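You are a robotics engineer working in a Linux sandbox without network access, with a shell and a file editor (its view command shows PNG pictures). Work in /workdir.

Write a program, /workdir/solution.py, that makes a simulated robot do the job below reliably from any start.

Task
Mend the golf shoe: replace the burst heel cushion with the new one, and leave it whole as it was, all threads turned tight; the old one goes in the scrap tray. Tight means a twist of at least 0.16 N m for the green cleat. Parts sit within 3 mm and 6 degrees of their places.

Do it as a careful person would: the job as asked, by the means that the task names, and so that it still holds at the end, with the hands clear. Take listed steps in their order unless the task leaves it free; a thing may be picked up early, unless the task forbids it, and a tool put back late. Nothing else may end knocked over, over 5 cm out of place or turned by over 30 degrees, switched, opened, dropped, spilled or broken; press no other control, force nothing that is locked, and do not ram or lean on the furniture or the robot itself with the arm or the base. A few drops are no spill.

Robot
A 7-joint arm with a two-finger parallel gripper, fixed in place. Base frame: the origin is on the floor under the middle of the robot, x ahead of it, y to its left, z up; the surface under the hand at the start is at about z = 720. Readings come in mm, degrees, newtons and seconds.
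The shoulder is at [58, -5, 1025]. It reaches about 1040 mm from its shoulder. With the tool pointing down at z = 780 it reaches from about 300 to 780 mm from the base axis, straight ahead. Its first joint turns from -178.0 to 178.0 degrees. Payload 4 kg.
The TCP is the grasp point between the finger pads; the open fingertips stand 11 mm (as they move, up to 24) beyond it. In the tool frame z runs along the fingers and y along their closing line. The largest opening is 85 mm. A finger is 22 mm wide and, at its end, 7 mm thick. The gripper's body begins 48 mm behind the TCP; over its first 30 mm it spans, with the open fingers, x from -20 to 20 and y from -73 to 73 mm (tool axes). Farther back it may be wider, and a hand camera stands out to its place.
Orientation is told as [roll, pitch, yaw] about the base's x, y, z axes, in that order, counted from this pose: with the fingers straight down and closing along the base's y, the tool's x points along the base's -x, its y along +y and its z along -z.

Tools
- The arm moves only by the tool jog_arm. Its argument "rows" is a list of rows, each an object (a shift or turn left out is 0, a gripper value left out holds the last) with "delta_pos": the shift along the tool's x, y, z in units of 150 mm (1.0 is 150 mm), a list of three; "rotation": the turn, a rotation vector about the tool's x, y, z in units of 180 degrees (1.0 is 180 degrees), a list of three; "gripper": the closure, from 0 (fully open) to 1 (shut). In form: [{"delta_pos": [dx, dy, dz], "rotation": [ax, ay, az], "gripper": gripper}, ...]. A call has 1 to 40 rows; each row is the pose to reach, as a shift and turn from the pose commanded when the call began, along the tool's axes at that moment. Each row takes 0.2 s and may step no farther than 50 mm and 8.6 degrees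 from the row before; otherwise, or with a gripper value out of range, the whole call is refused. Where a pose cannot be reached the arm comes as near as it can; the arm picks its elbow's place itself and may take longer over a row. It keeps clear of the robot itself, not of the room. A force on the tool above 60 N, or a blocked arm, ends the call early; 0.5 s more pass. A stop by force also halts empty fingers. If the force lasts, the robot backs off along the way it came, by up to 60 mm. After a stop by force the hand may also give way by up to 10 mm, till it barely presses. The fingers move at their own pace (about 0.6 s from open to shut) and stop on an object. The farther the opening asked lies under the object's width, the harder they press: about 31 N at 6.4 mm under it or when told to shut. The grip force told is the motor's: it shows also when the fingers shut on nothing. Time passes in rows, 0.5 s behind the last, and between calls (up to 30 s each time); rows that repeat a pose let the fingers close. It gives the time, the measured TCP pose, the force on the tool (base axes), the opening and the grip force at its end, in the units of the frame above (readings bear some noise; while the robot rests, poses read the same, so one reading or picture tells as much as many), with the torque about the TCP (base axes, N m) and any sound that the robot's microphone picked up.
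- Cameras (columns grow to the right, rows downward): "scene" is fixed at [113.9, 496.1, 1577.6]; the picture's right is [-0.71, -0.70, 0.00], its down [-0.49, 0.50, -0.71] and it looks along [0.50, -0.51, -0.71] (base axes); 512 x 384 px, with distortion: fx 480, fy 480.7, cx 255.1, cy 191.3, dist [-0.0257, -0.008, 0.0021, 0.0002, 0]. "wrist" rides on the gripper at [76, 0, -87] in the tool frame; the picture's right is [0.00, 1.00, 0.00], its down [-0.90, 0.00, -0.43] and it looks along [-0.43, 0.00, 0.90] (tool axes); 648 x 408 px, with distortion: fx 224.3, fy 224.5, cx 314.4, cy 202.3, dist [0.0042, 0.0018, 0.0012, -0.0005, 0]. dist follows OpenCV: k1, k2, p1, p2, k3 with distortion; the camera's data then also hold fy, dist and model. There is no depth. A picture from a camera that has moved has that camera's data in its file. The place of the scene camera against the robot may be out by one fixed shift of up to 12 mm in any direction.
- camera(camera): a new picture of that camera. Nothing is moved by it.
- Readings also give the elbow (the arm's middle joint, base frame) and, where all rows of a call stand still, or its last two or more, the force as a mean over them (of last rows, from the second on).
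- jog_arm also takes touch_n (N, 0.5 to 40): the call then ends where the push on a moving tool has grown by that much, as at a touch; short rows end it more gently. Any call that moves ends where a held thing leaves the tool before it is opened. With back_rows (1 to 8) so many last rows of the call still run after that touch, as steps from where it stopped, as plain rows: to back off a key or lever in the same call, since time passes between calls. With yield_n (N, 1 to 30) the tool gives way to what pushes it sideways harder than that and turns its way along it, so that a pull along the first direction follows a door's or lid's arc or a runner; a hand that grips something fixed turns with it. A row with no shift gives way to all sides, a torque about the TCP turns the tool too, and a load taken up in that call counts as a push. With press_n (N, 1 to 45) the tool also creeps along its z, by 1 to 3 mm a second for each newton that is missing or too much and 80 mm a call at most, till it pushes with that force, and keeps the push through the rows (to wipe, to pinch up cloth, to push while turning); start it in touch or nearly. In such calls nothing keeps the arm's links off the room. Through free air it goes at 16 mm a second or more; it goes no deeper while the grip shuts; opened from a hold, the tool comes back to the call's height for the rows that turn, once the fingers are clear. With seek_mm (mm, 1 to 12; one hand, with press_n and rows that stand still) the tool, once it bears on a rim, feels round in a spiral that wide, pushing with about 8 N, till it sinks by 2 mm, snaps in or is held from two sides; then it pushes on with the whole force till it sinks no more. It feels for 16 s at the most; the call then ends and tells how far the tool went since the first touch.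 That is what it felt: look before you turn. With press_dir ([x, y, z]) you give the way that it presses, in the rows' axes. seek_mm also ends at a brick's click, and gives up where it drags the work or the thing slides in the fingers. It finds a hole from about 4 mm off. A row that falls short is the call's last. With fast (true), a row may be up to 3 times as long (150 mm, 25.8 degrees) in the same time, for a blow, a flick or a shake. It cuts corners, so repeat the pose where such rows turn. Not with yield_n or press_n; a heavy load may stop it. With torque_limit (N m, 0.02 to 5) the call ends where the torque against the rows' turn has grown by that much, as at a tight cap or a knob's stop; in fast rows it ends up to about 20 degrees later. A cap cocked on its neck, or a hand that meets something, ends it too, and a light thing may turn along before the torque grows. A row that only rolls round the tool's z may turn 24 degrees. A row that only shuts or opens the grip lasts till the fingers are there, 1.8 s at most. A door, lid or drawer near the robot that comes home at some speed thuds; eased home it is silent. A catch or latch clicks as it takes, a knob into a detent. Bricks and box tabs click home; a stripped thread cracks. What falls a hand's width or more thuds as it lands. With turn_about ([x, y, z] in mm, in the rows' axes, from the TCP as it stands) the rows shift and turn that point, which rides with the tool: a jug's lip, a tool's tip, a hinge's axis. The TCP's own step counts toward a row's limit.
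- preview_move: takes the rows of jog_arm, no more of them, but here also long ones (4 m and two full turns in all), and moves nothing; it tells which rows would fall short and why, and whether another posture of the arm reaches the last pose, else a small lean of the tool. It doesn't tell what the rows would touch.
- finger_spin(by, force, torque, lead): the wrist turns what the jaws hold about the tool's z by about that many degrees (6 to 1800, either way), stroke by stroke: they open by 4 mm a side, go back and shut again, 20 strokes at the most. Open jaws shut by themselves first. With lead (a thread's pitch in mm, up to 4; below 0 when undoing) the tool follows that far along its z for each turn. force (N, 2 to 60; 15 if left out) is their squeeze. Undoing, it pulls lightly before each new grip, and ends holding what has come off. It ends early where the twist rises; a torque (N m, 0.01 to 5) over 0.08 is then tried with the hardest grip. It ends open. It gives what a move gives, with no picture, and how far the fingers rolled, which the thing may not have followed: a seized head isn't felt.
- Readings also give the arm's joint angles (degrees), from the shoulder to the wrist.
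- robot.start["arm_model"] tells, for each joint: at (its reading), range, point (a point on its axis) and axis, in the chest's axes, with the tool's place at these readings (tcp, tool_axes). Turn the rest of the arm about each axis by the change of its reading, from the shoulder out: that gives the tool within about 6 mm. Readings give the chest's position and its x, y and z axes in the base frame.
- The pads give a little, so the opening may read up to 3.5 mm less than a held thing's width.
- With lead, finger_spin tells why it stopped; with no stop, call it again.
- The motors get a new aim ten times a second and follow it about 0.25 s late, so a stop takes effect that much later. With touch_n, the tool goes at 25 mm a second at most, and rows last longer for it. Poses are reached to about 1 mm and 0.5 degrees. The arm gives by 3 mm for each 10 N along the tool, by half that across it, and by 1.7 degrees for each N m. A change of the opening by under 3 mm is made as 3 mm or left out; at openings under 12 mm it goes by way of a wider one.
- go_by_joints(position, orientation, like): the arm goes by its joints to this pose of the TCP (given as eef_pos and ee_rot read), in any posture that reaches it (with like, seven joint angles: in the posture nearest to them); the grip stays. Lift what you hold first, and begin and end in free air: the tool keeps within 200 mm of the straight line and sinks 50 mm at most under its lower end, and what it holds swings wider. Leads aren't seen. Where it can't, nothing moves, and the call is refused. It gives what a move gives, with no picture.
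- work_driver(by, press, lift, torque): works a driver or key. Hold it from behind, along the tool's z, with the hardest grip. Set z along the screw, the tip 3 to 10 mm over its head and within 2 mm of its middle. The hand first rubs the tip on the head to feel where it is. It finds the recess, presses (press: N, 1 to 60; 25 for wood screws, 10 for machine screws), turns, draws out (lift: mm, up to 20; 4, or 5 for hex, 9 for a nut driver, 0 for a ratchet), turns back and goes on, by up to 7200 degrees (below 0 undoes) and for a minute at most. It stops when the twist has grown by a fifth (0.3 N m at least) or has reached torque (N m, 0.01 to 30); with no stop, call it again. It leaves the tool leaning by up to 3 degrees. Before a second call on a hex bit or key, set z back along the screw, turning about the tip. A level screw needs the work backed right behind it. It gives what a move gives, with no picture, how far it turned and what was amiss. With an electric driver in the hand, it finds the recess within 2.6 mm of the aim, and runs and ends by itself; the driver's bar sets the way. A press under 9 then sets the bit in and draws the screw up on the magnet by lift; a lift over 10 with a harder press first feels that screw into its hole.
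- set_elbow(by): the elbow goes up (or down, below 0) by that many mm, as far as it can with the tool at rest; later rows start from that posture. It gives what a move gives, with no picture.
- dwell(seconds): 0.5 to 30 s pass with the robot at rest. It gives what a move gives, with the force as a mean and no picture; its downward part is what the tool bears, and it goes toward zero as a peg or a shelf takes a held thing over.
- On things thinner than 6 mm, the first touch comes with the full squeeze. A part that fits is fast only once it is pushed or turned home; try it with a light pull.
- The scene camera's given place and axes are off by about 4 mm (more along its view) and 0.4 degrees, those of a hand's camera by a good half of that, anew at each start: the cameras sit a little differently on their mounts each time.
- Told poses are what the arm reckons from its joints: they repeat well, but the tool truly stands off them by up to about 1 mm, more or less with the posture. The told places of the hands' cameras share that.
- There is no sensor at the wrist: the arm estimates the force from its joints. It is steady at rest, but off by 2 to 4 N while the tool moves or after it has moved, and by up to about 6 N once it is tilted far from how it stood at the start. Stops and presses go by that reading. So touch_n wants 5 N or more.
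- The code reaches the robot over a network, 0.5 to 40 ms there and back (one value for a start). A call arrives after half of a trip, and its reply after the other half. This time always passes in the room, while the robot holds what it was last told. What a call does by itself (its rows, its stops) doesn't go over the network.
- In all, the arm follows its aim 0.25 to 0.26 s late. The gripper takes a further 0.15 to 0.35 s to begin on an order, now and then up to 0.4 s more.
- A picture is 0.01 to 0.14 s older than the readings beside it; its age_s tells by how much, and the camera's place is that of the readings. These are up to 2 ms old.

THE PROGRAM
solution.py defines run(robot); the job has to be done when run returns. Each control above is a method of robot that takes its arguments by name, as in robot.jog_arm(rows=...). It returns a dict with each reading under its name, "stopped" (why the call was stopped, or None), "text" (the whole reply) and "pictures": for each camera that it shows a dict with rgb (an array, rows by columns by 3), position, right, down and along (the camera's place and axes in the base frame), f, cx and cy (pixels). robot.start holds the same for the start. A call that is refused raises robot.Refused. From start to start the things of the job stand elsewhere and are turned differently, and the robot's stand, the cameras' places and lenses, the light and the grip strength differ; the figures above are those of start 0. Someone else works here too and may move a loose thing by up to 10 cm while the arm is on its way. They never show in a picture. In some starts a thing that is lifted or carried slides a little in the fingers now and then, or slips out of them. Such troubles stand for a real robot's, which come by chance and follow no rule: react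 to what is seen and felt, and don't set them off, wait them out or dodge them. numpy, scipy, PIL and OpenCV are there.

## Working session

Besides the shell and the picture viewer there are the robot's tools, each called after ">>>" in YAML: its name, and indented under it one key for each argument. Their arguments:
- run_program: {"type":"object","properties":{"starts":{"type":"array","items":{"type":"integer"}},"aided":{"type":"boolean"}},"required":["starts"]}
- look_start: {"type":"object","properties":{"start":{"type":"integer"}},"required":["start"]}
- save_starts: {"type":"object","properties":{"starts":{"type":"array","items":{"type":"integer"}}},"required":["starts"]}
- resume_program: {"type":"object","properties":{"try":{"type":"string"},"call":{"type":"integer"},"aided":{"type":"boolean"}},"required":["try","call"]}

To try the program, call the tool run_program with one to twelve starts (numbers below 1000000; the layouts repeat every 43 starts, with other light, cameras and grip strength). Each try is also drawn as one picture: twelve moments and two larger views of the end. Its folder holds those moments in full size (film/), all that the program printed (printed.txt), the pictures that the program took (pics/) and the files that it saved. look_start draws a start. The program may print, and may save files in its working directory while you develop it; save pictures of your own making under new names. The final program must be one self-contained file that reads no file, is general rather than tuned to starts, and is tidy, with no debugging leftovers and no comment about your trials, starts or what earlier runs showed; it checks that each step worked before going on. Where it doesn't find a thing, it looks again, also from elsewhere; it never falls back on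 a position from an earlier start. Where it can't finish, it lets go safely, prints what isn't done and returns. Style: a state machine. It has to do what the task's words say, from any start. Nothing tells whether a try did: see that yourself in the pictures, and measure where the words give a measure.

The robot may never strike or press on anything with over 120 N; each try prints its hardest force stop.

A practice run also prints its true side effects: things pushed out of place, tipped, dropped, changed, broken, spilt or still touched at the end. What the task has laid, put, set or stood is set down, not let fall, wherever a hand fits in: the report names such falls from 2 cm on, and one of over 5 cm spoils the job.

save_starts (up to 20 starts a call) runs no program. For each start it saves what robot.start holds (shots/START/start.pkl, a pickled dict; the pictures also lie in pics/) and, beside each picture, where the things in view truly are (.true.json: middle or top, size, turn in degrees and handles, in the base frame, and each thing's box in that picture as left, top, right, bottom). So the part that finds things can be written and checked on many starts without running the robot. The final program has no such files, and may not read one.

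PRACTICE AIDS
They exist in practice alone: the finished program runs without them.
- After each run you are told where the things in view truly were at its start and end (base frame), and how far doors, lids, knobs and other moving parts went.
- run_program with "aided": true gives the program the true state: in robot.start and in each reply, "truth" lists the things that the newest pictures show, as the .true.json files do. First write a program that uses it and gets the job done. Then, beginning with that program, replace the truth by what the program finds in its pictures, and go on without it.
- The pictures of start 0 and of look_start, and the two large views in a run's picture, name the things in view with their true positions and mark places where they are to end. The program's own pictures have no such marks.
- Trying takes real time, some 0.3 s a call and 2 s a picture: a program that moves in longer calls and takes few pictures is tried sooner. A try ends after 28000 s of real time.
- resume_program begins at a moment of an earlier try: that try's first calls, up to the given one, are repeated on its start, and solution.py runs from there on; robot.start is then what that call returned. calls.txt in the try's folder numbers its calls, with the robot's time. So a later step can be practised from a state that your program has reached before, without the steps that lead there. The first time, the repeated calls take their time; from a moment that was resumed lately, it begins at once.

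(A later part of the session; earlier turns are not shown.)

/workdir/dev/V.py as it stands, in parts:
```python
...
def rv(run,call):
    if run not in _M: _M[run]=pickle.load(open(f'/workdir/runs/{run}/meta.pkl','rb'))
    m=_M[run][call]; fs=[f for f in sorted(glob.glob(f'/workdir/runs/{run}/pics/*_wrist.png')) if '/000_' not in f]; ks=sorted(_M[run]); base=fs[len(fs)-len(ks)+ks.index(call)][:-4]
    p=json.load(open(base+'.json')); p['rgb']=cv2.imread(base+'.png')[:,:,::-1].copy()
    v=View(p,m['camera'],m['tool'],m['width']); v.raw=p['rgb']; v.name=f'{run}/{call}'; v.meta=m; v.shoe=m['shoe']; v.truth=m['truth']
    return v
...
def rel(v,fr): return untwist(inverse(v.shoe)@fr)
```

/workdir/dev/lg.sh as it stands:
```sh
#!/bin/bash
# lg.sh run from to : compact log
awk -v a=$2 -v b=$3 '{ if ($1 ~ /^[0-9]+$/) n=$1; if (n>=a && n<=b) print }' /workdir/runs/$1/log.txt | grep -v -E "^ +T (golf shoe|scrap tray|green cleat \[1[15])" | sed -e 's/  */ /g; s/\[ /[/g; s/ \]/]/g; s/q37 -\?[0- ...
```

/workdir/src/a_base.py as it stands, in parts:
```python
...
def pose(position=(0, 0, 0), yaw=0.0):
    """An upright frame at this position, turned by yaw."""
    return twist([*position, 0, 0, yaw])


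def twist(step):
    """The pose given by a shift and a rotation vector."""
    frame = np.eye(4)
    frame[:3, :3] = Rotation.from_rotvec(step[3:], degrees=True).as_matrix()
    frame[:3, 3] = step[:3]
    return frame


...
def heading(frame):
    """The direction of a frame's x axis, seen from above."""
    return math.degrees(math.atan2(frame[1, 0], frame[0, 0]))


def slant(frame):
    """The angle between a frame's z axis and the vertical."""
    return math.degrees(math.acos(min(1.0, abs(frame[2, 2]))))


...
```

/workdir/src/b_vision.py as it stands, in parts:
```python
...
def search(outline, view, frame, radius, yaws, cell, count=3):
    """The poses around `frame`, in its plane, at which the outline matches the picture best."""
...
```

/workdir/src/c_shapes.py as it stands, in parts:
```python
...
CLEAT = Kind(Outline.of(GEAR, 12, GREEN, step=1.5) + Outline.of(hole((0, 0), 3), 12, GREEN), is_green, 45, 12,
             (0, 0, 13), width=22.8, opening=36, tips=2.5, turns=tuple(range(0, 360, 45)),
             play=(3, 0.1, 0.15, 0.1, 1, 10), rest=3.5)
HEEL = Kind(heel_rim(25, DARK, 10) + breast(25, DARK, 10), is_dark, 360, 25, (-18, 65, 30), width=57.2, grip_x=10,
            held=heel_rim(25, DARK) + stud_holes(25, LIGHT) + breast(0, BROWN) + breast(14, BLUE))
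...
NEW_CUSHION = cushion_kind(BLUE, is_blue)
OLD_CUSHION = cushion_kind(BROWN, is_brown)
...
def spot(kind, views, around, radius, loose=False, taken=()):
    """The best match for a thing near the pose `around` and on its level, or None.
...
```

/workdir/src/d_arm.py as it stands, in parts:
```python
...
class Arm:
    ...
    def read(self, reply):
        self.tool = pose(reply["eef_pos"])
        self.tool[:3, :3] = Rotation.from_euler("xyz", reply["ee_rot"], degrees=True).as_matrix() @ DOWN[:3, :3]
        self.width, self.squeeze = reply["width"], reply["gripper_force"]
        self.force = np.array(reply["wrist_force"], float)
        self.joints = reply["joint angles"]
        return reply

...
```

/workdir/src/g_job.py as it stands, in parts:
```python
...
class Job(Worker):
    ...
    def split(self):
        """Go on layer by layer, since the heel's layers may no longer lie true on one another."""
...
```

>>> run_program:
  starts: [2,17,26,36,24,9,31,14,4,7,28,33]
  aided: true

```text
start 2: the program ran to its end; ended at 771 s after 292 calls; force stops 0; side effects: none; picture: runs/017_start2/film.png
truly, at the start (base frame, mm): new cushion middle [726.0, -102.0, 738.0], turned -54.0 degrees; orange heel wedge middle [684.0, 166.0, 868.0], turned -90.0 degrees; grey shank plate middle [684.0, 144.0, 881.0], turned -90.0 degrees; black heel tread middle [684.0, 166.0, 882.0], turned -90.0 degrees; green cleat middle [662.0, 50.0, 882.0], turned -90.0 degrees; green cleat middle [700.0, 50.0, 882.0], turned -90.0 degrees; green cleat middle [681.0, 8.0, 882.0], turned -90.0 degrees; green cleat middle [683.0, 196.0, 892.0], turned -90.0 degrees; green cleat middle [683.0, 134.0, 892.0], turned -90.0 degrees; scrap tray top [708.0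, 400.0, 734.0], turned -90.0 degrees
truly, at the end (base frame, mm): orange heel wedge middle [684.0, 165.0, 868.0], turned -90.0 degrees; grey shank plate middle [684.0, 143.0, 881.0], turned -90.0 degrees; black heel tread middle [684.0, 165.0, 882.0], turned -90.0 degrees; green cleat middle [662.0, 50.0, 882.0], turned -90.0 degrees; green cleat middle [700.0, 50.0, 882.0], turned -90.0 degrees; green cleat middle [681.0, 8.0, 882.0], turned -90.0 degrees; green cleat middle [683.0, 196.0, 892.0], turned 48.0 degrees; green cleat middle [683.0, 134.0, 892.0], turned 47.0 degrees; burst heel cushion middle [710.0, 401.0, 742.0], turned 0.0 degrees; scrap tray top [708.0, 400.0, 734.0], turned -90.0 degrees; golf shoe middle [683.0, 101.0, 813.0], turned -90.0 degrees; golf shoe board middle [648.0, 100.0, 725.0], turned -90.0 degrees; scrap tray middle [708.0, 400.0, 742.0], turned -90.0 degrees; leaflet middle [913.0, -201.0, 853.0], turned -90.0 degrees
The shoe is mended, and the burst cushion lies in the scrap tray.
find_shoe uns par | uns par | loc gra par | gra scrap check_scrap | loc gra loc gra ins | gra ins | gra ins scr | gra ins scr | scr | scr | check_scrap | inspect | real 2053

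start 17: the program ran to its end; ended at 748 s after 282 calls; force stops 0; side effects: none; picture: runs/017_start17/film.png
truly, at the start (base frame, mm): new cushion middle [675.0, 30.0, 738.0], turned 68.0 degrees; orange heel wedge middle [684.0, 266.0, 868.0], turned -90.0 degrees; grey shank plate middle [684.0, 244.0, 881.0], turned -90.0 degrees; black heel tread middle [684.0, 266.0, 882.0], turned -90.0 degrees; green cleat middle [662.0, 150.0, 882.0], turned -90.0 degrees; green cleat middle [700.0, 150.0, 882.0], turned -90.0 degrees; green cleat middle [681.0, 108.0, 882.0], turned -90.0 degrees; green cleat middle [683.0, 296.0, 892.0], turned -90.0 degrees; green cleat middle [683.0, 234.0, 892.0], turned -90.0 degrees; scrap tray top [708.0, 500.0, 734.0], turned -90.0 degrees
truly, at the end (base frame, mm): orange heel wedge middle [685.0, 265.0, 868.0], turned -90.0 degrees; grey shank plate middle [685.0, 244.0, 881.0], turned -90.0 degrees; black heel tread middle [685.0, 265.0, 882.0], turned -90.0 degrees; green cleat middle [662.0, 150.0, 882.0], turned -90.0 degrees; green cleat middle [700.0, 150.0, 882.0], turned -90.0 degrees; green cleat middle [681.0, 108.0, 882.0], turned -90.0 degrees; green cleat middle [683.0, 296.0, 892.0], turned 45.0 degrees; green cleat middle [683.0, 234.0, 892.0], turned 46.0 degrees; burst heel cushion middle [711.0, 503.0, 742.0], turned 15.0 degrees; scrap tray top [708.0, 500.0, 734.0], turned -90.0 degrees; golf shoe middle [683.0, 201.0, 813.0], turned -90.0 degrees; golf shoe board middle [648.0, 200.0, 725.0], turned -90.0 degrees; scrap tray middle [708.0, 500.0, 742.0], turned -90.0 degrees; leaflet middle [921.0, -56.0, 853.0], turned -88.0 degrees
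The shoe is mended, and the burst cushion lies in the scrap tray.
find_shoe uns par | uns par | loc gra recover loc gra par | gra scrap check_scrap | loc gra par gra ins | gra ins | gra ins scr | gra ins scr | scr | scr | check_scrap | inspect | real 1969

start 26: the program ran to its end; ended at 445 s after 167 calls; force stops 0; side effects: none; picture: runs/017_start26/film.png
truly, at the start (base frame, mm): new cushion middle [412.0, -500.0, 738.0], turned -22.0 degrees; orange heel wedge middle [601.0, -366.0, 868.0], turned -135.0 degrees; grey shank plate middle [586.0, -382.0, 881.0], turned -135.0 degrees; black heel tread middle [601.0, -366.0, 882.0], turned -135.0 degrees; green cleat middle [504.0, -433.0, 882.0], turned -135.0 degrees; green cleat middle [531.0, -459.0, 882.0], turned -135.0 degrees; green cleat middle [487.0, -476.0, 882.0], turned -135.0 degrees; green cleat middle [622.0, -344.0, 892.0], turned -135.0 degrees; green cleat middle [578.0, -388.0, 892.0], turned -135.0 degrees; scrap tray top [784.0, -217.0, 734.0], turned -135.0 degrees
truly, at the end (base frame, mm): new cushion middle [587.0, -176.0, 738.0], turned 44.0 degrees; orange heel wedge middle [452.0, -331.0, 737.0], turned -135.0 degrees; grey shank plate middle [437.0, -346.0, 750.0], turned -135.0 degrees; black heel tread middle [452.0, -331.0, 751.0], turned -135.0 degrees; green cleat middle [504.0, -433.0, 882.0], turned -135.0 degrees; green cleat middle [531.0, -459.0, 882.0], turned -135.0 degrees; green cleat middle [487.0, -476.0, 882.0], turned -135.0 degrees; green cleat middle [546.0, -237.0, 736.0], turned 45.0 degrees; green cleat middle [511.0, -271.0, 736.0], turned 45.0 degrees; burst heel cushion middle [786.0, -218.0, 742.0], turned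 -45.0 degrees; scrap tray top [784.0, -217.0, 734.0], turned -135.0 degrees; golf shoe middle [554.0, -412.0, 813.0], turned -135.0 degrees; scrap tray middle [784.0, -217.0, 742.0], turned -135.0 degrees; golf shoe board middle [529.0, -387.0, 725.0], turned -135.0 degrees
Stopped: no headway in the state 'deliver'.
Not done: fit the new cushion.
Not done: fit the heel's three layers.
Not done: fit the front heel cleat.
Not done: fit the rear heel cleat.
Not done: tighten the front heel cleat.
Not done: tighten the rear heel cleat.
Not done: look in the tray for the burst cushion.
Not done: look over the heel's three layers.
find_shoe uns par | uns par | loc gra par | gra scrap check_scrap | loc gra par back_off par back_off par back_off par back_off par back_off par back_off par back_off par back_off real 1038

start 36: the program ran to its end; ended at 769 s after 296 calls; force stops 0; side effects: none; picture: runs/017_start36/film.png
truly, at the start (base frame, mm): new cushion middle [664.0, 79.0, 738.0], turned -62.0 degrees; orange heel wedge middle [634.0, 316.0, 868.0], turned -90.0 degrees; grey shank plate middle [634.0, 294.0, 881.0], turned -90.0 degrees; black heel tread middle [634.0, 316.0, 882.0], turned -90.0 degrees; green cleat middle [612.0, 200.0, 882.0], turned -90.0 degrees; green cleat middle [650.0, 200.0, 882.0], turned -90.0 degrees; green cleat middle [631.0, 158.0, 882.0], turned -90.0 degrees; green cleat middle [633.0, 346.0, 892.0], turned -90.0 degrees; green cleat middle [633.0, 284.0, 892.0], turned -90.0 degrees; scrap tray top [658.0, 550.0, 734.0], turned -90.0 degrees
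truly, at the end (base frame, mm): orange heel wedge middle [634.0, 315.0, 868.0], turned -90.0 degrees; grey shank plate middle [634.0, 293.0, 881.0], turned -90.0 degrees; black heel tread middle [634.0, 315.0, 882.0], turned -90.0 degrees; green cleat middle [612.0, 200.0, 882.0], turned -90.0 degrees; green cleat middle [650.0, 200.0, 882.0], turned -90.0 degrees; green cleat middle [631.0, 158.0, 882.0], turned -90.0 degrees; green cleat middle [633.0, 346.0, 892.0], turned 53.0 degrees; green cleat middle [633.0, 284.0, 892.0], turned 53.0 degrees; burst heel cushion middle [660.0, 552.0, 742.0], turned 15.0 degrees; scrap tray top [658.0, 550.0, 734.0], turned -90.0 degrees; golf shoe middle [633.0, 251.0, 813.0], turned -90.0 degrees; golf shoe board middle [598.0, 250.0, 725.0], turned -90.0 degrees; scrap tray middle [658.0, 550.0, 742.0], turned -90.0 degrees; leaflet middle [886.0, -11.0, 853.0], turned -92.0 degrees
The shoe is mended, and the burst cushion lies in the scrap tray.
find_shoe uns par | uns par | loc gra par | gra scrap check_scrap | loc gra par gra ins | gra ins | gra ins scr | gra ins scr | scr | scr | check_scrap | inspect | real 2019

start 24: the program ran to its end; ended at 731 s after 276 calls; force stops 0; side effects: none; picture: runs/017_start24/film.png
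truly, at the start (base frame, mm): new cushion middle [672.0, -395.0, 738.0], turned 35.0 degrees; orange heel wedge middle [684.0, -134.0, 868.0], turned -90.0 degrees; grey shank plate middle [684.0, -156.0, 881.0], turned -90.0 degrees; black heel tread middle [684.0, -134.0, 882.0], turned -90.0 degrees; green cleat middle [662.0, -250.0, 882.0], turned -90.0 degrees; green cleat middle [700.0, -250.0, 882.0], turned -90.0 degrees; green cleat middle [681.0, -292.0, 882.0], turned -90.0 degrees; green cleat middle [683.0, -104.0, 892.0], turned -90.0 degrees; green cleat middle [683.0, -166.0, 892.0], turned -90.0 degrees; scrap tray top [708.0, 100.0, 734.0], turned -90.0 degrees
truly, at the end (base frame, mm): orange heel wedge middle [684.0, -135.0, 868.0], turned -90.0 degrees; grey shank plate middle [684.0, -157.0, 881.0], turned -90.0 degrees; black heel tread middle [684.0, -135.0, 882.0], turned -90.0 degrees; green cleat middle [662.0, -250.0, 882.0], turned -90.0 degrees; green cleat middle [700.0, -250.0, 882.0], turned -90.0 degrees; green cleat middle [681.0, -292.0, 882.0], turned -90.0 degrees; green cleat middle [683.0, -104.0, 892.0], turned 46.0 degrees; green cleat middle [683.0, -166.0, 892.0], turned 46.0 degrees; burst heel cushion middle [709.0, 100.0, 742.0], turned -90.0 degrees; scrap tray top [708.0, 100.0, 734.0], turned -90.0 degrees; golf shoe middle [683.0, -199.0, 813.0], turned -90.0 degrees; golf shoe board middle [648.0, -200.0, 725.0], turned -90.0 degrees; scrap tray middle [708.0, 100.0, 742.0], turned -90.0 degrees; leaflet middle [937.0, -493.0, 853.0], turned -89.0 degrees
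The shoe is mended, and the burst cushion lies in the scrap tray.
find_shoe uns par | uns par | loc gra par | gra scrap check_scrap | loc gra par gra ins | gra ins | gra ins scr | gra ins scr | scr | scr | check_scrap | inspect | real 1919

start 9: the program ran to its end; ended at 728 s after 287 calls; force stops 0; side effects: none; picture: runs/017_start9/film.png
truly, at the start (base frame, mm): new cushion middle [586.0, -391.0, 738.0], turned 103.0 degrees; orange heel wedge middle [634.0, -134.0, 868.0], turned -90.0 degrees; grey shank plate middle [634.0, -156.0, 881.0], turned -90.0 degrees; black heel tread middle [634.0, -134.0, 882.0], turned -90.0 degrees; green cleat middle [612.0, -250.0, 882.0], turned -90.0 degrees; green cleat middle [650.0, -250.0, 882.0], turned -90.0 degrees; green cleat middle [631.0, -292.0, 882.0], turned -90.0 degrees; green cleat middle [633.0, -104.0, 892.0], turned -90.0 degrees; green cleat middle [633.0, -166.0, 892.0], turned -90.0 degrees; scrap tray top [658.0, 100.0, 734.0], turned -90.0 degrees
truly, at the end (base frame, mm): orange heel wedge middle [635.0, -135.0, 868.0], turned -90.0 degrees; grey shank plate middle [635.0, -156.0, 881.0], turned -90.0 degrees; black heel tread middle [635.0, -135.0, 882.0], turned -90.0 degrees; green cleat middle [612.0, -250.0, 882.0], turned -90.0 degrees; green cleat middle [650.0, -250.0, 882.0], turned -90.0 degrees; green cleat middle [631.0, -292.0, 882.0], turned -90.0 degrees; green cleat middle [633.0, -104.0, 892.0], turned 44.0 degrees; green cleat middle [633.0, -166.0, 892.0], turned 52.0 degrees; burst heel cushion middle [658.0, 101.0, 742.0], turned -90.0 degrees; scrap tray top [658.0, 100.0, 734.0], turned -90.0 degrees; golf shoe middle [633.0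, -199.0, 813.0], turned -90.0 degrees; golf shoe board middle [598.0, -200.0, 725.0], turned -90.0 degrees; scrap tray middle [658.0, 100.0, 742.0], turned -90.0 degrees; leaflet middle [882.0, -441.0, 853.0], turned -88.0 degrees
The shoe is mended, and the burst cushion lies in the scrap tray.
find_shoe uns par | uns par | loc gra par | gra scrap check_scrap | loc gra par gra ins | gra ins | gra ins scr | gra ins scr | scr | scr | check_scrap | inspect | real 1955

start 31: the program ran to its end; ended at 81 s after 32 calls; force stops 0; side effects: none; picture: runs/017_start31/film.png
truly, at the start (base frame, mm): new cushion middle [691.0, -475.0, 738.0], turned 113.0 degrees; orange heel wedge middle [684.0, -184.0, 868.0], turned -90.0 degrees; grey shank plate middle [684.0, -206.0, 881.0], turned -90.0 degrees; black heel tread middle [684.0, -184.0, 882.0], turned -90.0 degrees; green cleat middle [662.0, -300.0, 882.0], turned -90.0 degrees; green cleat middle [700.0, -300.0, 882.0], turned -90.0 degrees; green cleat middle [681.0, -342.0, 882.0], turned -90.0 degrees; green cleat middle [683.0, -154.0, 892.0], turned -90.0 degrees; green cleat middle [683.0, -216.0, 892.0], turned -90.0 degrees; scrap tray top [708.0, 50.0, 734.0], turned -90.0 degrees
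truly, at the end (base frame, mm): new cushion middle [691.0, -475.0, 738.0], turned 113.0 degrees; orange heel wedge middle [684.0, -184.0, 868.0], turned -90.0 degrees; grey shank plate middle [684.0, -206.0, 881.0], turned -90.0 degrees; black heel tread middle [684.0, -184.0, 882.0], turned -90.0 degrees; green cleat middle [662.0, -300.0, 882.0], turned -90.0 degrees; green cleat middle [700.0, -300.0, 882.0], turned -90.0 degrees; green cleat middle [681.0, -342.0, 882.0], turned -90.0 degrees; green cleat middle [683.0, -154.0, 892.0], turned -90.0 degrees; green cleat middle [683.0, -216.0, 892.0], turned -90.0 degrees; scrap tray top [708.0, 50.0, 734.0], turned -90.0 degrees; golf shoe middle [683.0, -249.0, 813.0], turned -90.0 degrees; golf shoe board middle [648.0, -250.0, 725.0], turned -90.0 degrees; scrap tray middle [708.0, 50.0, 742.0], turned -90.0 degrees; leaflet middle [931.0, -550.0, 853.0], turned -88.0 degrees
Stopped: no headway in the state 'find_shoe'.
Not done: unscrew the rear heel cleat.
Not done: unscrew the front heel cleat.
Not done: set aside the heel's three layers.
Not done: scrap the burst cushion.
Not done: fit the new cushion.
Not done: fit the heel's three layers.
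Not done: fit the front heel cleat.
Not done: fit the rear heel cleat.
Not done: tighten the front heel cleat.
Not done: tighten the rear heel cleat.
Not done: look in the tray for the burst cushion.
Not done: look over the heel's three layers.
find_shoe find_shoe find_shoe find_shoe find_shoe find_shoe find_shoe find_shoe real 114

start 14: the program ran to its end; ended at 760 s after 281 calls; force stops 0; side effects: none; picture: runs/017_start14/film.png
truly, at the start (base frame, mm): new cushion middle [704.0, -121.0, 738.0], turned -58.0 degrees; orange heel wedge middle [634.0, 116.0, 868.0], turned -90.0 degrees; grey shank plate middle [634.0, 94.0, 881.0], turned -90.0 degrees; black heel tread middle [634.0, 116.0, 882.0], turned -90.0 degrees; green cleat middle [612.0, 0.0, 882.0], turned -90.0 degrees; green cleat middle [650.0, 0.0, 882.0], turned -90.0 degrees; green cleat middle [631.0, -42.0, 882.0], turned -90.0 degrees; green cleat middle [633.0, 146.0, 892.0], turned -90.0 degrees; green cleat middle [633.0, 84.0, 892.0], turned -90.0 degrees; scrap tray top [658.0, 350.0, 734.0], turned -90.0 degrees
truly, at the end (base frame, mm): orange heel wedge middle [635.0, 116.0, 868.0], turned -90.0 degrees; grey shank plate middle [634.0, 94.0, 881.0], turned -90.0 degrees; black heel tread middle [635.0, 116.0, 882.0], turned -90.0 degrees; green cleat middle [612.0, 0.0, 882.0], turned -90.0 degrees; green cleat middle [650.0, 0.0, 882.0], turned -90.0 degrees; green cleat middle [631.0, -42.0, 882.0], turned -90.0 degrees; green cleat middle [633.0, 146.0, 892.0], turned 49.0 degrees; green cleat middle [633.0, 84.0, 892.0], turned 66.0 degrees; burst heel cushion middle [657.0, 351.0, 742.0], turned -90.0 degrees; scrap tray top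 [658.0, 350.0, 734.0], turned -90.0 degrees; golf shoe middle [633.0, 51.0, 813.0], turned -90.0 degrees; golf shoe board middle [598.0, 50.0, 725.0], turned -90.0 degrees; scrap tray middle [658.0, 350.0, 742.0], turned -90.0 degrees; leaflet middle [880.0, -191.0, 853.0], turned -93.0 degrees
The shoe is mended, and the burst cushion lies in the scrap tray.
find_shoe uns par | uns par | loc gra par | gra scrap check_scrap | loc gra par gra ins | gra ins | gra ins scr | gra ins scr | scr | scr | check_scrap | inspect | real 1991

start 4: the program ran to its end; ended at 749 s after 290 calls; force stops 0; side effects: none; picture: runs/017_start4/film.png
truly, at the start (base frame, mm): new cushion middle [669.0, -54.0, 738.0], turned -132.0 degrees; orange heel wedge middle [684.0, 166.0, 868.0], turned -90.0 degrees; grey shank plate middle [684.0, 144.0, 881.0], turned -90.0 degrees; black heel tread middle [684.0, 166.0, 882.0], turned -90.0 degrees; green cleat middle [662.0, 50.0, 882.0], turned -90.0 degrees; green cleat middle [700.0, 50.0, 882.0], turned -90.0 degrees; green cleat middle [681.0, 8.0, 882.0], turned -90.0 degrees; green cleat middle [683.0, 196.0, 892.0], turned -90.0 degrees; green cleat middle [683.0, 134.0, 892.0], turned -90.0 degrees; scrap tray top [708.0, 400.0, 734.0], turned -90.0 degrees
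truly, at the end (base frame, mm): orange heel wedge middle [685.0, 165.0, 868.0], turned -90.0 degrees; grey shank plate middle [685.0, 143.0, 881.0], turned -90.0 degrees; black heel tread middle [685.0, 165.0, 882.0], turned -90.0 degrees; green cleat middle [662.0, 50.0, 882.0], turned -90.0 degrees; green cleat middle [700.0, 50.0, 882.0], turned -90.0 degrees; green cleat middle [681.0, 8.0, 882.0], turned -90.0 degrees; green cleat middle [683.0, 196.0, 892.0], turned 51.0 degrees; green cleat middle [683.0, 134.0, 892.0], turned 46.0 degrees; burst heel cushion middle [710.0, 402.0, 742.0], turned 0.0 degrees; scrap tray top [708.0, 400.0, 734.0], turned -90.0 degrees; golf shoe middle [683.0, 101.0, 813.0], turned -90.0 degrees; golf shoe board middle [648.0, 100.0, 725.0], turned -90.0 degrees; scrap tray middle [708.0, 400.0, 742.0], turned -90.0 degrees; leaflet middle [939.0, -200.0, 853.0], turned -89.0 degrees
The shoe is mended, and the burst cushion lies in the scrap tray.
find_shoe uns par | uns par | loc gra par | gra loc gra scrap check_scrap | loc gra par gra ins | gra ins | gra ins scr | gra ins scr | scr | scr | check_scrap | inspect | real 2003

start 7: the program ran to its end; ended at 808 s after 310 calls; force stops 0; side effects: none; picture: runs/017_start7/film.png
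truly, at the start (base frame, mm): new cushion middle [664.0, -17.0, 738.0], turned -145.0 degrees; orange heel wedge middle [634.0, 216.0, 868.0], turned -90.0 degrees; grey shank plate middle [634.0, 194.0, 881.0], turned -90.0 degrees; black heel tread middle [634.0, 216.0, 882.0], turned -90.0 degrees; green cleat middle [612.0, 100.0, 882.0], turned -90.0 degrees; green cleat middle [650.0, 100.0, 882.0], turned -90.0 degrees; green cleat middle [631.0, 58.0, 882.0], turned -90.0 degrees; green cleat middle [633.0, 246.0, 892.0], turned -90.0 degrees; green cleat middle [633.0, 184.0, 892.0], turned -90.0 degrees; scrap tray top [658.0, 450.0, 734.0], turned -90.0 degrees; golf shoe middle [633.0, 151.0, 813.0], turned -90.0 degrees
truly, at the end (base frame, mm): orange heel wedge middle [635.0, 215.0, 868.0], turned -90.0 degrees; grey shank plate middle [635.0, 193.0, 881.0], turned -90.0 degrees; black heel tread middle [635.0, 215.0, 882.0], turned -90.0 degrees; green cleat middle [612.0, 100.0, 882.0], turned -90.0 degrees; green cleat middle [650.0, 100.0, 882.0], turned -90.0 degrees; green cleat middle [631.0, 58.0, 882.0], turned -90.0 degrees; green cleat middle [633.0, 246.0, 892.0], turned 48.0 degrees; green cleat middle [633.0, 184.0, 892.0], turned 50.0 degrees; burst heel cushion middle [660.0, 452.0, 742.0], turned -15.0 degrees; scrap tray top [658.0, 450.0, 734.0], turned -90.0 degrees; golf shoe middle [633.0, 151.0, 813.0], turned -90.0 degrees; golf shoe board middle [598.0, 150.0, 725.0], turned -90.0 degrees; scrap tray middle [658.0, 450.0, 742.0], turned -90.0 degrees; leaflet middle [889.0, -143.0, 853.0], turned -90.0 degrees
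The shoe is mended, and the burst cushion lies in the scrap tray.
find_shoe uns par | uns par | loc gra par | gra scrap check_scrap | loc gra par recover loc gra ins | gra ins | gra ins scr | gra ins scr | scr | scr | check_scrap | inspect | real 2020

start 28: the program ran to its end; ended at 766 s after 291 calls; force stops 0; side effects: none; picture: runs/017_start28/film.png
truly, at the start (base frame, mm): new cushion middle [653.0, -9.0, 738.0], turned -178.0 degrees; orange heel wedge middle [634.0, 216.0, 868.0], turned -90.0 degrees; grey shank plate middle [634.0, 194.0, 881.0], turned -90.0 degrees; black heel tread middle [634.0, 216.0, 882.0], turned -90.0 degrees; green cleat middle [612.0, 100.0, 882.0], turned -90.0 degrees; green cleat middle [650.0, 100.0, 882.0], turned -90.0 degrees; green cleat middle [631.0, 58.0, 882.0], turned -90.0 degrees; green cleat middle [633.0, 246.0, 892.0], turned -90.0 degrees; green cleat middle [633.0, 184.0, 892.0], turned -90.0 degrees; scrap tray top [658.0, 450.0, 734.0], turned -90.0 degrees
truly, at the end (base frame, mm): orange heel wedge middle [635.0, 215.0, 868.0], turned -90.0 degrees; grey shank plate middle [635.0, 194.0, 881.0], turned -90.0 degrees; black heel tread middle [635.0, 215.0, 882.0], turned -90.0 degrees; green cleat middle [612.0, 100.0, 882.0], turned -90.0 degrees; green cleat middle [650.0, 100.0, 882.0], turned -90.0 degrees; green cleat middle [631.0, 58.0, 882.0], turned -90.0 degrees; green cleat middle [633.0, 246.0, 892.0], turned 54.0 degrees; green cleat middle [633.0, 184.0, 892.0], turned 56.0 degrees; burst heel cushion middle [658.0, 451.0, 742.0], turned -14.0 degrees; scrap tray top [658.0, 450.0, 734.0], turned -90.0 degrees; golf shoe middle [633.0, 151.0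, 813.0], turned -90.0 degrees; golf shoe board middle [598.0, 150.0, 725.0], turned -90.0 degrees; scrap tray middle [658.0, 450.0, 742.0], turned -90.0 degrees; leaflet middle [872.0, -152.0, 853.0], turned -88.0 degrees
The shoe is mended, and the burst cushion lies in the scrap tray.
find_shoe uns par | uns par | loc gra par | gra scrap check_scrap | loc gra par back_off par gra back_off gra ins | gra ins | gra ins scr | gra ins scr | scr | scr | check_scrap | inspect | real 1983

start 33: the program ran to its end; ended at 959 s after 450 calls; force stops 0; side effects: none; picture: runs/017_start33/film.png
truly, at the start (base frame, mm): new cushion middle [701.0, -121.0, 738.0], turned 135.0 degrees; orange heel wedge middle [634.0, 116.0, 868.0], turned -90.0 degrees; grey shank plate middle [634.0, 94.0, 881.0], turned -90.0 degrees; black heel tread middle [634.0, 116.0, 882.0], turned -90.0 degrees; green cleat middle [612.0, 0.0, 882.0], turned -90.0 degrees; green cleat middle [650.0, 0.0, 882.0], turned -90.0 degrees; green cleat middle [631.0, -42.0, 882.0], turned -90.0 degrees; green cleat middle [633.0, 146.0, 892.0], turned -90.0 degrees; green cleat middle [633.0, 84.0, 892.0], turned -90.0 degrees; scrap tray top [658.0, 350.0, 734.0], turned -90.0 degrees; golf shoe middle [633.0, 51.0, 813.0], turned -90.0 degrees; golf shoe board middle [598.0, 50.0, 725.0], turned -90.0 degrees
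truly, at the end (base frame, mm): orange heel wedge middle [635.0, 115.0, 868.0], turned -90.0 degrees; grey shank plate middle [635.0, 94.0, 881.0], turned -90.0 degrees; black heel tread middle [635.0, 115.0, 882.0], turned -90.0 degrees; green cleat middle [612.0, 0.0, 882.0], turned -90.0 degrees; green cleat middle [650.0, 0.0, 882.0], turned -90.0 degrees; green cleat middle [631.0, -42.0, 882.0], turned -90.0 degrees; green cleat middle [633.0, 146.0, 892.0], turned -58.0 degrees; green cleat middle [633.0, 84.0, 892.0], turned 47.0 degrees; burst heel cushion middle [659.0, 351.0, 742.0], turned -90.0 degrees; scrap tray top [658.0, 350.0, 734.0], turned -90.0 degrees; golf shoe middle [633.0, 51.0, 813.0], turned -90.0 degrees; golf shoe board middle [598.0, 50.0, 725.0], turned -90.0 degrees; scrap tray middle [658.0, 350.0, 742.0], turned -90.0 degrees; leaflet middle [876.0, -190.0, 853.0], turned -91.0 degrees
The shoe is mended, and the burst cushion lies in the scrap tray.
find_shoe uns par | uns par | loc gra par | gra scrap check_scrap | loc gra par gra ins loc gra ins loc gra par gra ins | gra ins | gra ins scr | gra loc gra ins scr loc gra par gra ins back_off gra uns ins scr | scr | scr | check_scrap | inspect | real 2465
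```

```bash
cd /workdir; echo 31; dev/lg.sh 017_start31 0 9 220; echo 26; grep -n "^== \(park\|back\)" runs/017_start26/log.txt | sed -n 4,6p;  dev/lg.sh 017_start26 113 126 420; echo 28; grep "^== \(park\|back\)" runs/017_start28/log.txt | tail -5
```

```text
31
== find_shoe the rear heel cleat (call 0, real 0)
1 7s go_ 0 [660.4 0.2 1081.1] [0.2 0. -179.9] F [0.3 1.4 0.5] w 85.1 0.1 1 
2 picture
== measure_shoe the rear heel cleat (call 2, real 8)
3 11s jog 14 [662.4 -272. 969.] [-0.2 0.4 -89.3] F [-0.1 0.9 2.2] w 85.1 0.1 112 
4 picture
== find_shoe the rear heel cleat (call 4, real 13)
5 17s go_ 0 [660.7 -0.1 1081.5] [0.3 0. -179.9] F [0.5 -0.2 1.] w 85.1 0.1 1 
6 picture
== measure_shoe the rear heel cleat (call 6, real 20)
7 20s jog 14 [662. -271.2 967.7] [0. 0.5 -89.3] F [1.1 1.9 -0.3] w 85.1 0.1 112 
8 picture
== find_shoe the rear heel cleat (call 8, real 26)
9 27s go_ 0 [660.7 0.1 1081.6] [0.1 0.1 -179.7] F [0.6 1.3 -0.2] w 85.1 0.0 1 
26
203:== park the new cushion (call 119, real 897)
208:== back_off the new cushion (call 122, real 905)
214:== park the new cushion (call 125, real 911)
113 349s jog 2 [408.7 -508.1 800.] [-0.1 -30. 67.5] F [1.1 0.9 -1.6] w 46.4 0.0 -42 
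114 picture
 spot r25 n2 [225.91 -38.58 -131.44 -2.5 1.26 -67.38] sup 0.93 seen 1.00
115 350s jog 1 [408.8 -507.6 782.3] [0. -30. 67.5] F [-1. 0. 0.3] w 46.4 0.2 -41 
116 351s jog 5 {'touch_n': 6.0} [409. -507.5 757.3] [0. -30.1 67.5] F [-0.6 0.8 -0.1] w 46.4 0.1 -41 
117 picture
 spot r4 n1 [229.28 -37.11 -129.07 -0.23 0.9 22.67] sup 0.98 seen 1.00
118 353s jog 1 [409.1 -507.4 757.7] [0.3 -29.9 67.] F [1.1 1.5 0.3] w 34.3 38.2 -41 
== lift the new cushion (call 118, real 893)
119 355s jog 9 {'touch_n': 15} [409.2 -507.5 799.5] [0.3 -29.9 67.] F [0.3 2.6 -1.3] w 34.3 38.6 -42 
== deliver the new cushion (call 119, real 897)
== park the new cushion (call 119, real 897)
120 357s jog 5 [409.8 -507.1 965.4] [-3. -28.2 68.6] F [-0.2 1.7 -0.7] w 34.3 37.5 -51 
121 picture
 see_hold False [-6.11 -0.04 -28.24 -23.54 23.3 -87.59]
122 360s jog 20 [488.1 -390.2 967.2] [-2.3 -20.4 134.5] F [0. 0.3 -0.5] w 34.3 37.5 -2 out of reach, approached as far as the arm can: row 11 (row 11: joint 6 at its end (1 is at the shoulder); short by 8.0 mm and 4.0 degrees)
== back_off the new cushion (call 122, real 905)
123 364s jog 17 [564.4 -401.4 963.7] [0. 0. 45.5] F [1.3 -0.1 0.1] w 34.3 37.9 -89 
124 365s jog 1 [564.4 -401.7 965.1] [-0.1 0. 45.] F [1.2 0.3 -0.2] w 34.3 37.8 -89 
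125 picture
 watch_shoe True [600.12 -366.45 859.95] -135.09
== deliver the new cushion (call 125, real 911)
== park the new cushion (call 125, real 911)
126 picture
 see_hold False [-9.21 2.02 -26.69 -23.77 23.04 -87.51]
28
== park the heel's three layers (call 66, real 784)
== park the new cushion (call 119, real 898)
== back_off the new cushion (call 122, real 906)
== park the new cushion (call 125, real 913)
== back_off the new cushion (call 136, real 945)
```

```bash
cd /workdir; grep -E "^==|see_hold|feel_top|seek|fin 0" runs/017_start33/log.txt | sed -n '/insert the new/,$p' | grep -v -E "begin_task|end_task|deliver|lift" | cut -c1-250 | sed 's/  */ /g'
```

```text
== insert the new cushion (call 140, real 965)
 see_hold True [ 1.18 -0.04 -31.6 -4.3 -3.72 -0.08]
 see_hold True [ 1.06 -0.03 -31.4 -4.3 -3.7 -0.09]
== check_seat the new cushion (call 151, real 990)
 feel_top 2.30
== locate the new cushion (call 155, real 999)
== grasp the new cushion (call 159, real 1003)
== insert the new cushion (call 170, real 1019)
 see_hold True [ 0.41 -0.02 -31.66 -0.1 1.07 -0.17]
 see_hold True [ 0.84 -0.01 -31.82 -0.09 0.9 -0.17]
== check_seat the new cushion (call 181, real 1040)
 feel_top 3.10
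== locate the new cushion (call 185, real 1048)
== grasp the new cushion (call 189, real 1053)
== park the new cushion (call 200, real 1070)
 see_hold True [ 0.9 0. -29.85 -1.89 6.5 0.18]
== grasp the new cushion (call 208, real 1085)
== insert the new cushion (call 220, real 1112)
 see_hold True [ 0.32 -0.07 -32.63 -4.13 -3.54 -0.07]
 see_hold True [ 0.66 -0.09 -33.16 -4.13 -3.57 -0.08]
== check_seat the new cushion (call 231, real 1147)
 feel_top -0.40
== grasp the heel's three layers (call 235, real 1159)
== insert the heel's three layers (call 247, real 1191)
 see_hold True [ 9.66 0.84 -23.15 -0.35 0.08 -0.25]
 see_hold True [ 9.81 0.82 -23.23 -0.58 -0.08 -0.31]
== check_seat the heel's three layers (call 258, real 1243)
 feel_top 0.00
== grasp the front heel cleat (call 262, real 1260)
== insert the front heel cleat (call 274, real 1286)
 see_hold True [ 1.38 0.06 -27.25 -0.02 0.07 0. ]
 see_hold True [ 1.45 0.1 -27.26 -0.02 0.05 0. ]
== screw_on the front heel cleat (call 285, real 1325)
289 604s fin 0 {'by': 900, 'lead': 1.25, 'torque': 0.28} [633.1 83.7 910.5] [ 0.3 -0.4 89.2] F [-0.2 -0.6 1.7] w 34.8 0.0 q37 21 -88 fingers rolled: 900.0 strokes: 6
291 631s fin 0 {'by': 900, 'lead': 1.25, 'torque': 0.28} [632.7 84. 912.5] [ -0.4 0.1 118.6] F [-0.1 -1. 1. ] w 34.8 0.0 q37 14 -63 the twist at the wrist rose to the torque asked for fingers rolled: 197.0 strokes: 3
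== check_seat the front heel cleat (call 292, real 1707)
 feel_top 0.10
== grasp the rear heel cleat (call 296, real 1718)
== locate the rear heel cleat (call 302, real 1730)
== grasp the rear heel cleat (call 308, real 1741)
== insert the rear heel cleat (call 319, real 1768)
 see_hold True [ 1.08 0.53 -29.91 0.19 -0.38 -0. ]
 see_hold True [ 1.15 0.5 -29.82 0.42 -0.61 -0. ]
== screw_on the rear heel cleat (call 330, real 1798)
== locate the rear heel cleat (call 333, real 1803)
== grasp the rear heel cleat (call 337, real 1809)
== park the rear heel cleat (call 348, real 1829)
 see_hold False [ 1.27 -0.14 -26.76 -0.77 -25.66 -2.92]
== grasp the rear heel cleat (call 355, real 1848)
== insert the rear heel cleat (call 367, real 1876)
 see_hold True [ -0.03 0.49 -27.49 -0.02 -0.01 -0. ]
 see_hold True [ -0.04 0.4 -27.42 0.03 -0.05 -0. ]
377 745s jog 2 {'press_n': 10, 'seek_mm': 3} [633. 145.9 912.9] [ 0. 0. 92.7] F [-0.7 4.5 10. ] w 22.9 43.7 q37 24 -90 the tool went since the first touch: [0.1, -0.7, -1.3]
== back_off the rear heel cleat (call 380, real 1969)
== grasp the rear heel cleat (call 384, real 1974)
== unscrew the rear heel cleat (call 390, real 1983)
394 770s fin 0 {'by': -1800, 'lead': -1.25, 'torque': 0.6} [633.9 146.1 916.9] [ 0.2 -0.2 19.8] F [-1.3 -0.4 -0.1] w 22.9 43.2 q37 -44 165 it has come off its thread and is still held fingers rolled: -290.0 strokes: 2
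== insert the rear heel cleat (call 395, real 2031)
 see_hold True [ 2.23 0.43 -26.94 0.12 -0.18 0. ]
 see_hold True [ 2.31 0.43 -26.89 0.16 -0.23 0. ]
406 795s jog 2 {'press_n': 10, 'seek_mm': 3} [633.1 146.6 911.3] [-0.3 0.7 89.6] F [-0.1 -0.2 2.7] w 22.9 43.8 q37 21 -95 stopped in row 2: it sank and bears again, or is held from two sides; the commanded pose is now the measured one the tool went
== screw_on the rear heel cleat (call 409, real 2100)
413 860s fin 0 {'by': 900, 'lead': 1.25, 'torque': 0.28} [632.4 146.3 911. ] [ 0. -0.3 9.1] F [ 0.8 -0.6 1.3] w 34.8 0.1 q37 39 -167 fingers rolled: 800.0 strokes: 5
415 901s fin 0 {'by': 900, 'lead': 1.25, 'torque': 0.28} [633.1 146.1 912.6] [ 0.6 0.1 -169. ] F [-0.1 -0.6 1.7] w 35.5 0.0 q37 -3 -5 the twist at the wrist rose to the torque asked for fingers rolled: 289.0 strokes: 4
== check_seat the rear heel cleat (call 416, real 2354)
 feel_top 0.00
== screw_on the front heel cleat (call 423, real 2370)
427 926s fin 0 {'by': 900, 'lead': 1.25, 'torque': 0.28} [633. 84.3 913.5] [-0.3 0. 82.2] F [-0.3 -0.9 2. ] w 34.8 0.1 q37 22 -96 the twist at the wrist rose to the torque asked for fingers rolled: 1.0 strokes: 2
== check_seat the front heel cleat (call 428, real 2406)
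 feel_top 0.00
== screw_on the rear heel cleat (call 435, real 2419)
439 948s fin 0 {'by': 900, 'lead': 1.25, 'torque': 0.28} [633.2 145.7 913. ] [ 0.1 0.1 86.3] F [ 0.8 -0.4 1.4] w 34.8 0.2 q37 20 -98 the twist at the wrist rose to the torque asked for fingers rolled: 1.0 strokes: 2
== check_seat the rear heel cleat (call 440, real 2449)
 feel_top 0.20
== check_scrap the burst cushion (call 444, real 2456)
== inspect the heel's three layers (call 447, real 2460)
```

```bash
cd /workdir; cat > /tmp/s5.py <<'E'
exec(open('dev/V.py').read())
import re
K={'rear heel cleat':CLEAT,'front heel cleat':CLEAT,"heel's":HEEL,'burst':OLD_CUSHION,'new cush':NEW_CUSHION}
res={}
for run in sorted(glob.glob('runs/017_*')):
    run=run[5:]; L=open(f'runs/{run}/log.txt').read().split('\n'); kind=None; pics=[]
    for l in L:
        if l.startswith('=='):
            kind=None; pics=[]
            if l.startswith('== grasp'): kind=[v for k,v in K.items() if k in l][0]; nm=[k for k in K if k in l][0]
        m=re.match(r'(\d+) picture',l)
        if m: pics.append(int(m[1]))
        m=re.search(r'spot r(\d+) n(\d) \[(.*?)\]',l)
        if m and kind:
            x=np.array(m[3].split(),float); v=rv(run,pics[-1]); fr=v.shoe@twist(x)
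            lev=min((-131,0 if kind is HEEL else -5),key=lambda z:abs(z-x[2]))
            key=('cleat' if kind is CLEAT else nm,lev)
            if m[2]=='2':
                f1=spot(kind,[v],pose([*fr[:2,3],v.shoe[2,3]+lev],heading(fr)),4,True)
                f0=spot(kind,[v],pose([*fr[:2,3],v.shoe[2,3]+lev],heading(fr)),4)
                fm=spot(kind,[v],pose([*fr[:2,3],v.shoe[2,3]+lev-10],heading(fr)),8)
                if f1: res.setdefault(key+('hover1',),[]).append((rel(v,f1.pose)[2]-lev,slant(f1.pose),f0.support if f0 else 0,fm.support if fm else 0))
                res.setdefault(key+('two',),[]).append((x[2]-lev,slant(fr),0,0))
            else: res.setdefault(key+('near',),[]).append((x[2]-lev,slant(fr),0,0))
for k in sorted(res):
    a=np.array(res[k]); print(k,len(a),'z',np.percentile(a[:,0],[0,10,50,90,100]).round(1),'slant',np.percentile(a[:,1],[50,90,100]).round(1), *(('sup',np.percentile(a[:,2],[0,10,50]),'sup-10',np.percentile(a[:,3],[50,90,100])) if k[2]=='hover1' else ()))
E
python3 /tmp/s5.py; dev/lg.sh 017_start33 128 140 200;  dev/lg.sh 017_start33 302 334 200; dev/lg.sh 017_start33 376 381 400
```

```text
('burst', -5, 'hover1') 14 z [-5.3 -0.3  0.2  0.8  1.6] slant [0.8 1.5 2.7] sup [0.87 0.87 0.91] sup-10 [0.84 0.89 0.9 ]
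('burst', -5, 'near') 11 z [-1.6 -1.2 -0.9 -0.5 -0.5] slant [0.7 1.5 1.6]
('burst', -5, 'two') 14 z [-7.6 -2.2 -0.2  0.4  1. ] slant [1.2 3.4 5.9]
('cleat', -131, 'hover1') 21 z [-2.  -1.8 -1.3  0.1  0.8] slant [1.  1.5 1.8] sup [0.92 0.95 1.  ] sup-10 [0.83 0.85 0.89]
('cleat', -131, 'near') 21 z [-1.8 -1.8 -1.2 -0.4  0.2] slant [1.  1.5 1.8]
('cleat', -131, 'two') 21 z [-4.8 -2.  -0.7  0.2  1.1] slant [1.7 2.7 3. ]
('cleat', -5, 'near') 1 z [35.9 35.9 35.9 35.9 35.9] slant [23.6 23.6 23.6]
('cleat', -5, 'two') 2 z [32.7 33.  33.8 34.6 34.8] slant [13.8 23.3 25.7]
("heel's", -131, 'hover1') 10 z [0.6 0.6 0.8 1.4 1.7] slant [1.8 2.1 2.3] sup [0.75 0.81 0.86] sup-10 [0. 0. 0.]
("heel's", -131, 'near') 10 z [-0.1 -0.   0.1  0.6  1. ] slant [1.5 2.4 2.4]
("heel's", -131, 'two') 10 z [-0.7  0.2  0.4  0.9  1. ] slant [1.6 1.8 2. ]
("heel's", 0, 'hover1') 12 z [-0.2 -0.   0.2  0.8  2.2] slant [1.1 1.5 1.6] sup [0.58 0.87 0.92] sup-10 [0. 0. 0.]
("heel's", 0, 'near') 12 z [-0.6 -0.3  0.   0.5  1. ] slant [1.1 2.2 2.7]
("heel's", 0, 'two') 12 z [-0.1 -0.1  0.1  0.8  1. ] slant [1.3 1.5 1.7]
('new cush', -131, 'hover1') 26 z [-7.7 -6.3 -0.4  1.4  1.9] slant [2.5 4.6 5.3] sup [0.7  0.74 0.94] sup-10 [0.69 0.95 0.97]
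('new cush', -131, 'near') 22 z [-1.3 -1.  -0.3  1.8  2.2] slant [2.  6.1 7.1]
('new cush', -131, 'two') 26 z [-2.  -0.6  0.3  1.9  5. ] slant [ 3.7  8.3 25.2]
('new cush', -5, 'hover1') 2 z [-0.8 -0.6  0.   0.7  0.8] slant [6.6 6.8 6.8] sup [0.73 0.75 0.82] sup-10 [0.73 0.76 0.77]
('new cush', -5, 'near') 2 z [-0.8 -0.8 -0.8 -0.7 -0.7] slant [2.  2.5 2.6]
('new cush', -5, 'two') 2 z [-0.7 -0.7 -0.5 -0.4 -0.3] slant [5.7 7.3 7.7]
128 357s jog 3 [510.5 383.5 803.4] [-0.1 -19.6 179.9] F [-0.3 0.1 -0.4] w 45.9 0.1 -33 
== grasp the new cushion (call 128, real 945)
129 359s jog 5 [510.9 383.8 964.9] [0.1 -19.6 -179.7] F [-0.5 -0.6 -0.1] w 45.9 0.0 -37 
130 362s jog 17 [504.1 384.3 963.7] [0.1 0. 90.] F [0.1 0.2 2.2] w 45.9 0.1 -122 
131 364s jog 7 [504. 383.3 803.8] [0.1 0. 90.1] F [-0.7 0.2 1.5] w 45.9 0.1 -119 
132 365s jog 2 [468.3 348.4 829.1] [0. -0.1 90.2] F [-0.3 -0.4 0.5] w 45.9 0.0 -118 
133 picture
134 366s jog 2 [504.4 383.2 803.4] [0.2 0.2 89.7] F [-0.5 -1.1 1.8] w 45.9 0.1 -119 
135 picture
 spot r25 n2 [-269.34 -128.63 -133.04 -6.05 6.32 -178.42] sup 0.82 seen 0.85
136 368s jog 2 [504.9 385.2 781.8] [0.1 0.1 91.3] F [-0.4 0.3 3.3] w 45.9 0.0 -118 
137 369s jog 5 {'touch_n': 6.0} [505.3 384.7 756.4] [0.2 0.1 91.3] F [0.3 -1.2 2.5] w 45.9 0.1 -117 
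138 picture
 spot r4 n1 [-269.09 -129.46 -132.31 -0.6 2.82 0.21] sup 0.84 seen 1.00
139 371s jog 1 [504.7 384.6 757.1] [0.2 0.1 91.3] F [-0.2 -0.3 2.8] w 32.9 44.1 -117 
== lift the new cushion (call 139, real 962)
140 373s jog 9 {'touch_n': 15} [505.6 383.8 798.6] [0.2 0.2 91.3] F [0. 0.6 0.6] w 32.9 44.3 -118 
== deliver the new cushion (call 140, real 965)
== insert the new cushion (call 140, real 965)
302 picture
 spot r25 n2 None
== locate the rear heel cleat (call 302, real 1730)
 T new cushion [0.9 0.8 4.8] -90.0 0
 T orange heel wedge [-0.1 1.8 8.8] -90.0 0
 T grey shank plate [20.9 1.9 21.8] -90.0 0
 T black heel tread [-0.1 1.8 22.8] -90.0 0
 T green cleat [-120.9 -70.5 -123.2] 93.0 0
 T green cleat [30.9 -0.1 32.8] 59.0 0
303 644s jog 5 [502.7 167. 964.5] [-0.1 -0.1 89.8] F [-0.9 -0.6 0.4] w 35.9 0.1 -101 
304 646s jog 4 [633.6 65.2 963.6] [0.3 -0.1 90.] F [0.6 -0.4 1.1] w 85.1 0.0 -87 
305 646s jog 1 [633.4 65.3 963.8] [0.2 -0.1 90.] F [0.7 -0.4 1.1] w 85.1 0.2 -87 
306 picture
 watch_shoe True [633.18 114.9 859.25] -90.15
307 649s jog 4 [502.9 159.3 974.2] [0. 0. 90.] F [-0.4 -0.1 1.1] w 85.1 0.1 -100 
308 picture
 spot r260 n1 [-119.87 -70.56 -128.99 3.89 1. 97.4] sup 0.77 seen 1.00
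== grasp the rear heel cleat (call 308, real 1741)
309 653s jog 15 [563.7 234.7 963.7] [0.1 -0.1 -172.9] F [-1.8 -0.8 1.5] w 36.3 0.0 -18 
310 655s jog 7 [563.2 235.2 802.5] [0.1 -0.1 -172.8] F [-0.7 0.1 1.5] w 36.3 0.0 -19 
311 656s jog 2 [593.6 273.9 826.6] [0.2 -0.2 -172.9] F [-0.3 -0.5 0.1] w 36.3 0.1 -21 
312 picture
313 657s jog 2 [563.1 235.3 802.8] [0. 0. -172.8] F [-0.3 0.2 0.8] w 36.3 0.1 -19 
314 picture
 spot r25 n2 [-119.93 -74.57 -135.75 -0.82 3.85 142.15] sup 0.87 seen 0.60
315 659s jog 2 [559.4 235.3 772.2] [0.1 -0.1 -171.9] F [-1.2 -0.2 1.3] w 36.3 0.0 -18 
316 660s jog 5 {'touch_n': 6.0} [559.6 235. 752.4] [0.1 -0.1 -171.9] F [-1.2 -0.4 6.3] w 36.3 0.1 -18 
317 picture
 spot r4 n1 [-119.96 -72.3 -132.66 0.6 -1.07 143.42] sup 0.95 seen 1.00
318 662s jog 1 [560.4 235.3 753.5] [0.1 0.1 -171.9] F [-1.2 -0.6 7.4] w 24.1 43.5 -18 
== lift the rear heel cleat (call 318, real 1764)
319 664s jog 9 {'touch_n': 15} [559.4 235.3 792.8] [0.1 0. -171.9] F [0.3 -0.4 0.4] w 24.1 44.2 -18 
== deliver the rear heel cleat (call 319, real 1768)
== insert the rear heel cleat (call 319, real 1768)
320 666s jog 5 [559.1 234.1 963.3] [0.1 0. -171.9] F [0. 0.5 1.5] w 24.1 43.6 -18 
321 670s jog 16 [632.9 63.9 963.] [-0.3 -0.2 89.6] F [0.3 1.7 0.7] w 24.1 43.8 -87 
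322 671s jog 1 [632.6 64.2 963.] [-0.3 -0.1 89.7] F [0. 1.8 0.7] w 24.1 43.8 -87 
323 picture
 watch_shoe True [633.08 114.89 859.25] -90.16
324 picture
 see_hold True [1.08 0.53 -29.91 0.19 -0.38 -0.]
325 672s jog 2 [633.6 145. 934.7] [-0.2 0.3 89.8] F [0.7 -1.6 0.7] w 24.1 43.1 -95 
326 picture
 see_hold True [1.15 0.5 -29.82 0.42 -0.61 -0.]
327 673s jog 1 [632.7 145.2 927.6] [-0.5 0.6 89.7] F [-0.4 -1.2 1.] w 24.1 43.8 -95 
328 675s jog 7 {'touch_n': 8} [632.4 144.8 918.] [-0.4 0.6 89.7] F [0.7 -0.4 2.8] w 24.1 43.8 -95 row 7: TOUCH
329 676s jog 1 [632.9 144.6 918.1] [-0.4 0.6 89.7] F [0.1 0.4 2.3] w 36.6 0.1 -95 
330 677s jog 3 [633.2 144.9 962.3] [-0.4 0.6 89.7] F [-0.3 -0.5 0.1] w 36.6 0.1 -96 
== screw_on the rear heel cleat (call 330, real 1798)
331 678s jog 1 [633.7 145.9 935.7] [0.2 0.1 90.1] F [-0.6 -0.9 2.] w 36.6 0.0 -95 
332 680s jog 5 {'touch_n': 6.0} [633.3 145.9 913.2] [0.2 0.1 90.2] F [0.1 0.3 2.5] w 36.6 0.0 -94 
333 picture
 spot r4 n1 None
== locate the rear heel cleat (call 333, real 1803)
 T new cushion [0.9 0.9 4.8] -90.0 0
 T orange heel wedge [-0.1 1.9 8.8] -90.0 0
 T grey shank plate [20.9 2. 21.8] -90.0 0
 T black heel tread [-0.1 1.9 22.8] -90.0 0
 T green cleat [-24.1 -1.1 38.8] -5.0 35
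 T green cleat [30.9 0. 32.8] 59.0 0
 T burst heel cushion [-236.2 25.3 -117.3] -90.0 0
334 681s jog 2 [633. 146.2 965.] [0.1 0.1 90.1] F [-0.4 0.3 0.] w 36.6 0.1 -95 
376 727s jog 7 {'touch_n': 8} [633.8 146.3 919.7] [-0.5 -0.1 89.8] F [-1.4 -0.7 1.5] w 23.7 43.6 -93 row 7: TOUCH
377 745s jog 2 {'press_n': 10, 'seek_mm': 3} [633. 145.9 912.9] [0. 0. 92.7] F [-0.7 4.5 10.] w 22.9 43.7 -90 the tool went since the first touch: [0.1, -0.7, -1.3]
378 746s jog 2 {'touch_n': 8} [633. 146. 912.8] [0. 0. 88.8] F [-3.3 3.3 13.8] w 22.9 43.8 -94 
379 747s jog 1 [633. 146. 912.8] [0. 0. 88.8] F [-0.7 -0.2 1.] w 35.9 0.0 -94 
380 748s jog 3 [633.3 141.3 949.] [0.3 0.8 88.4] F [-0.3 1. 0.6] w 35.9 0.2 -95 
== back_off the rear heel cleat (call 380, real 1969)
381 750s jog 1 [633.9 140. 963.8] [0.3 0.8 88.4] F [0.1 1. 0.5] w 35.9 0.1 -95 
```

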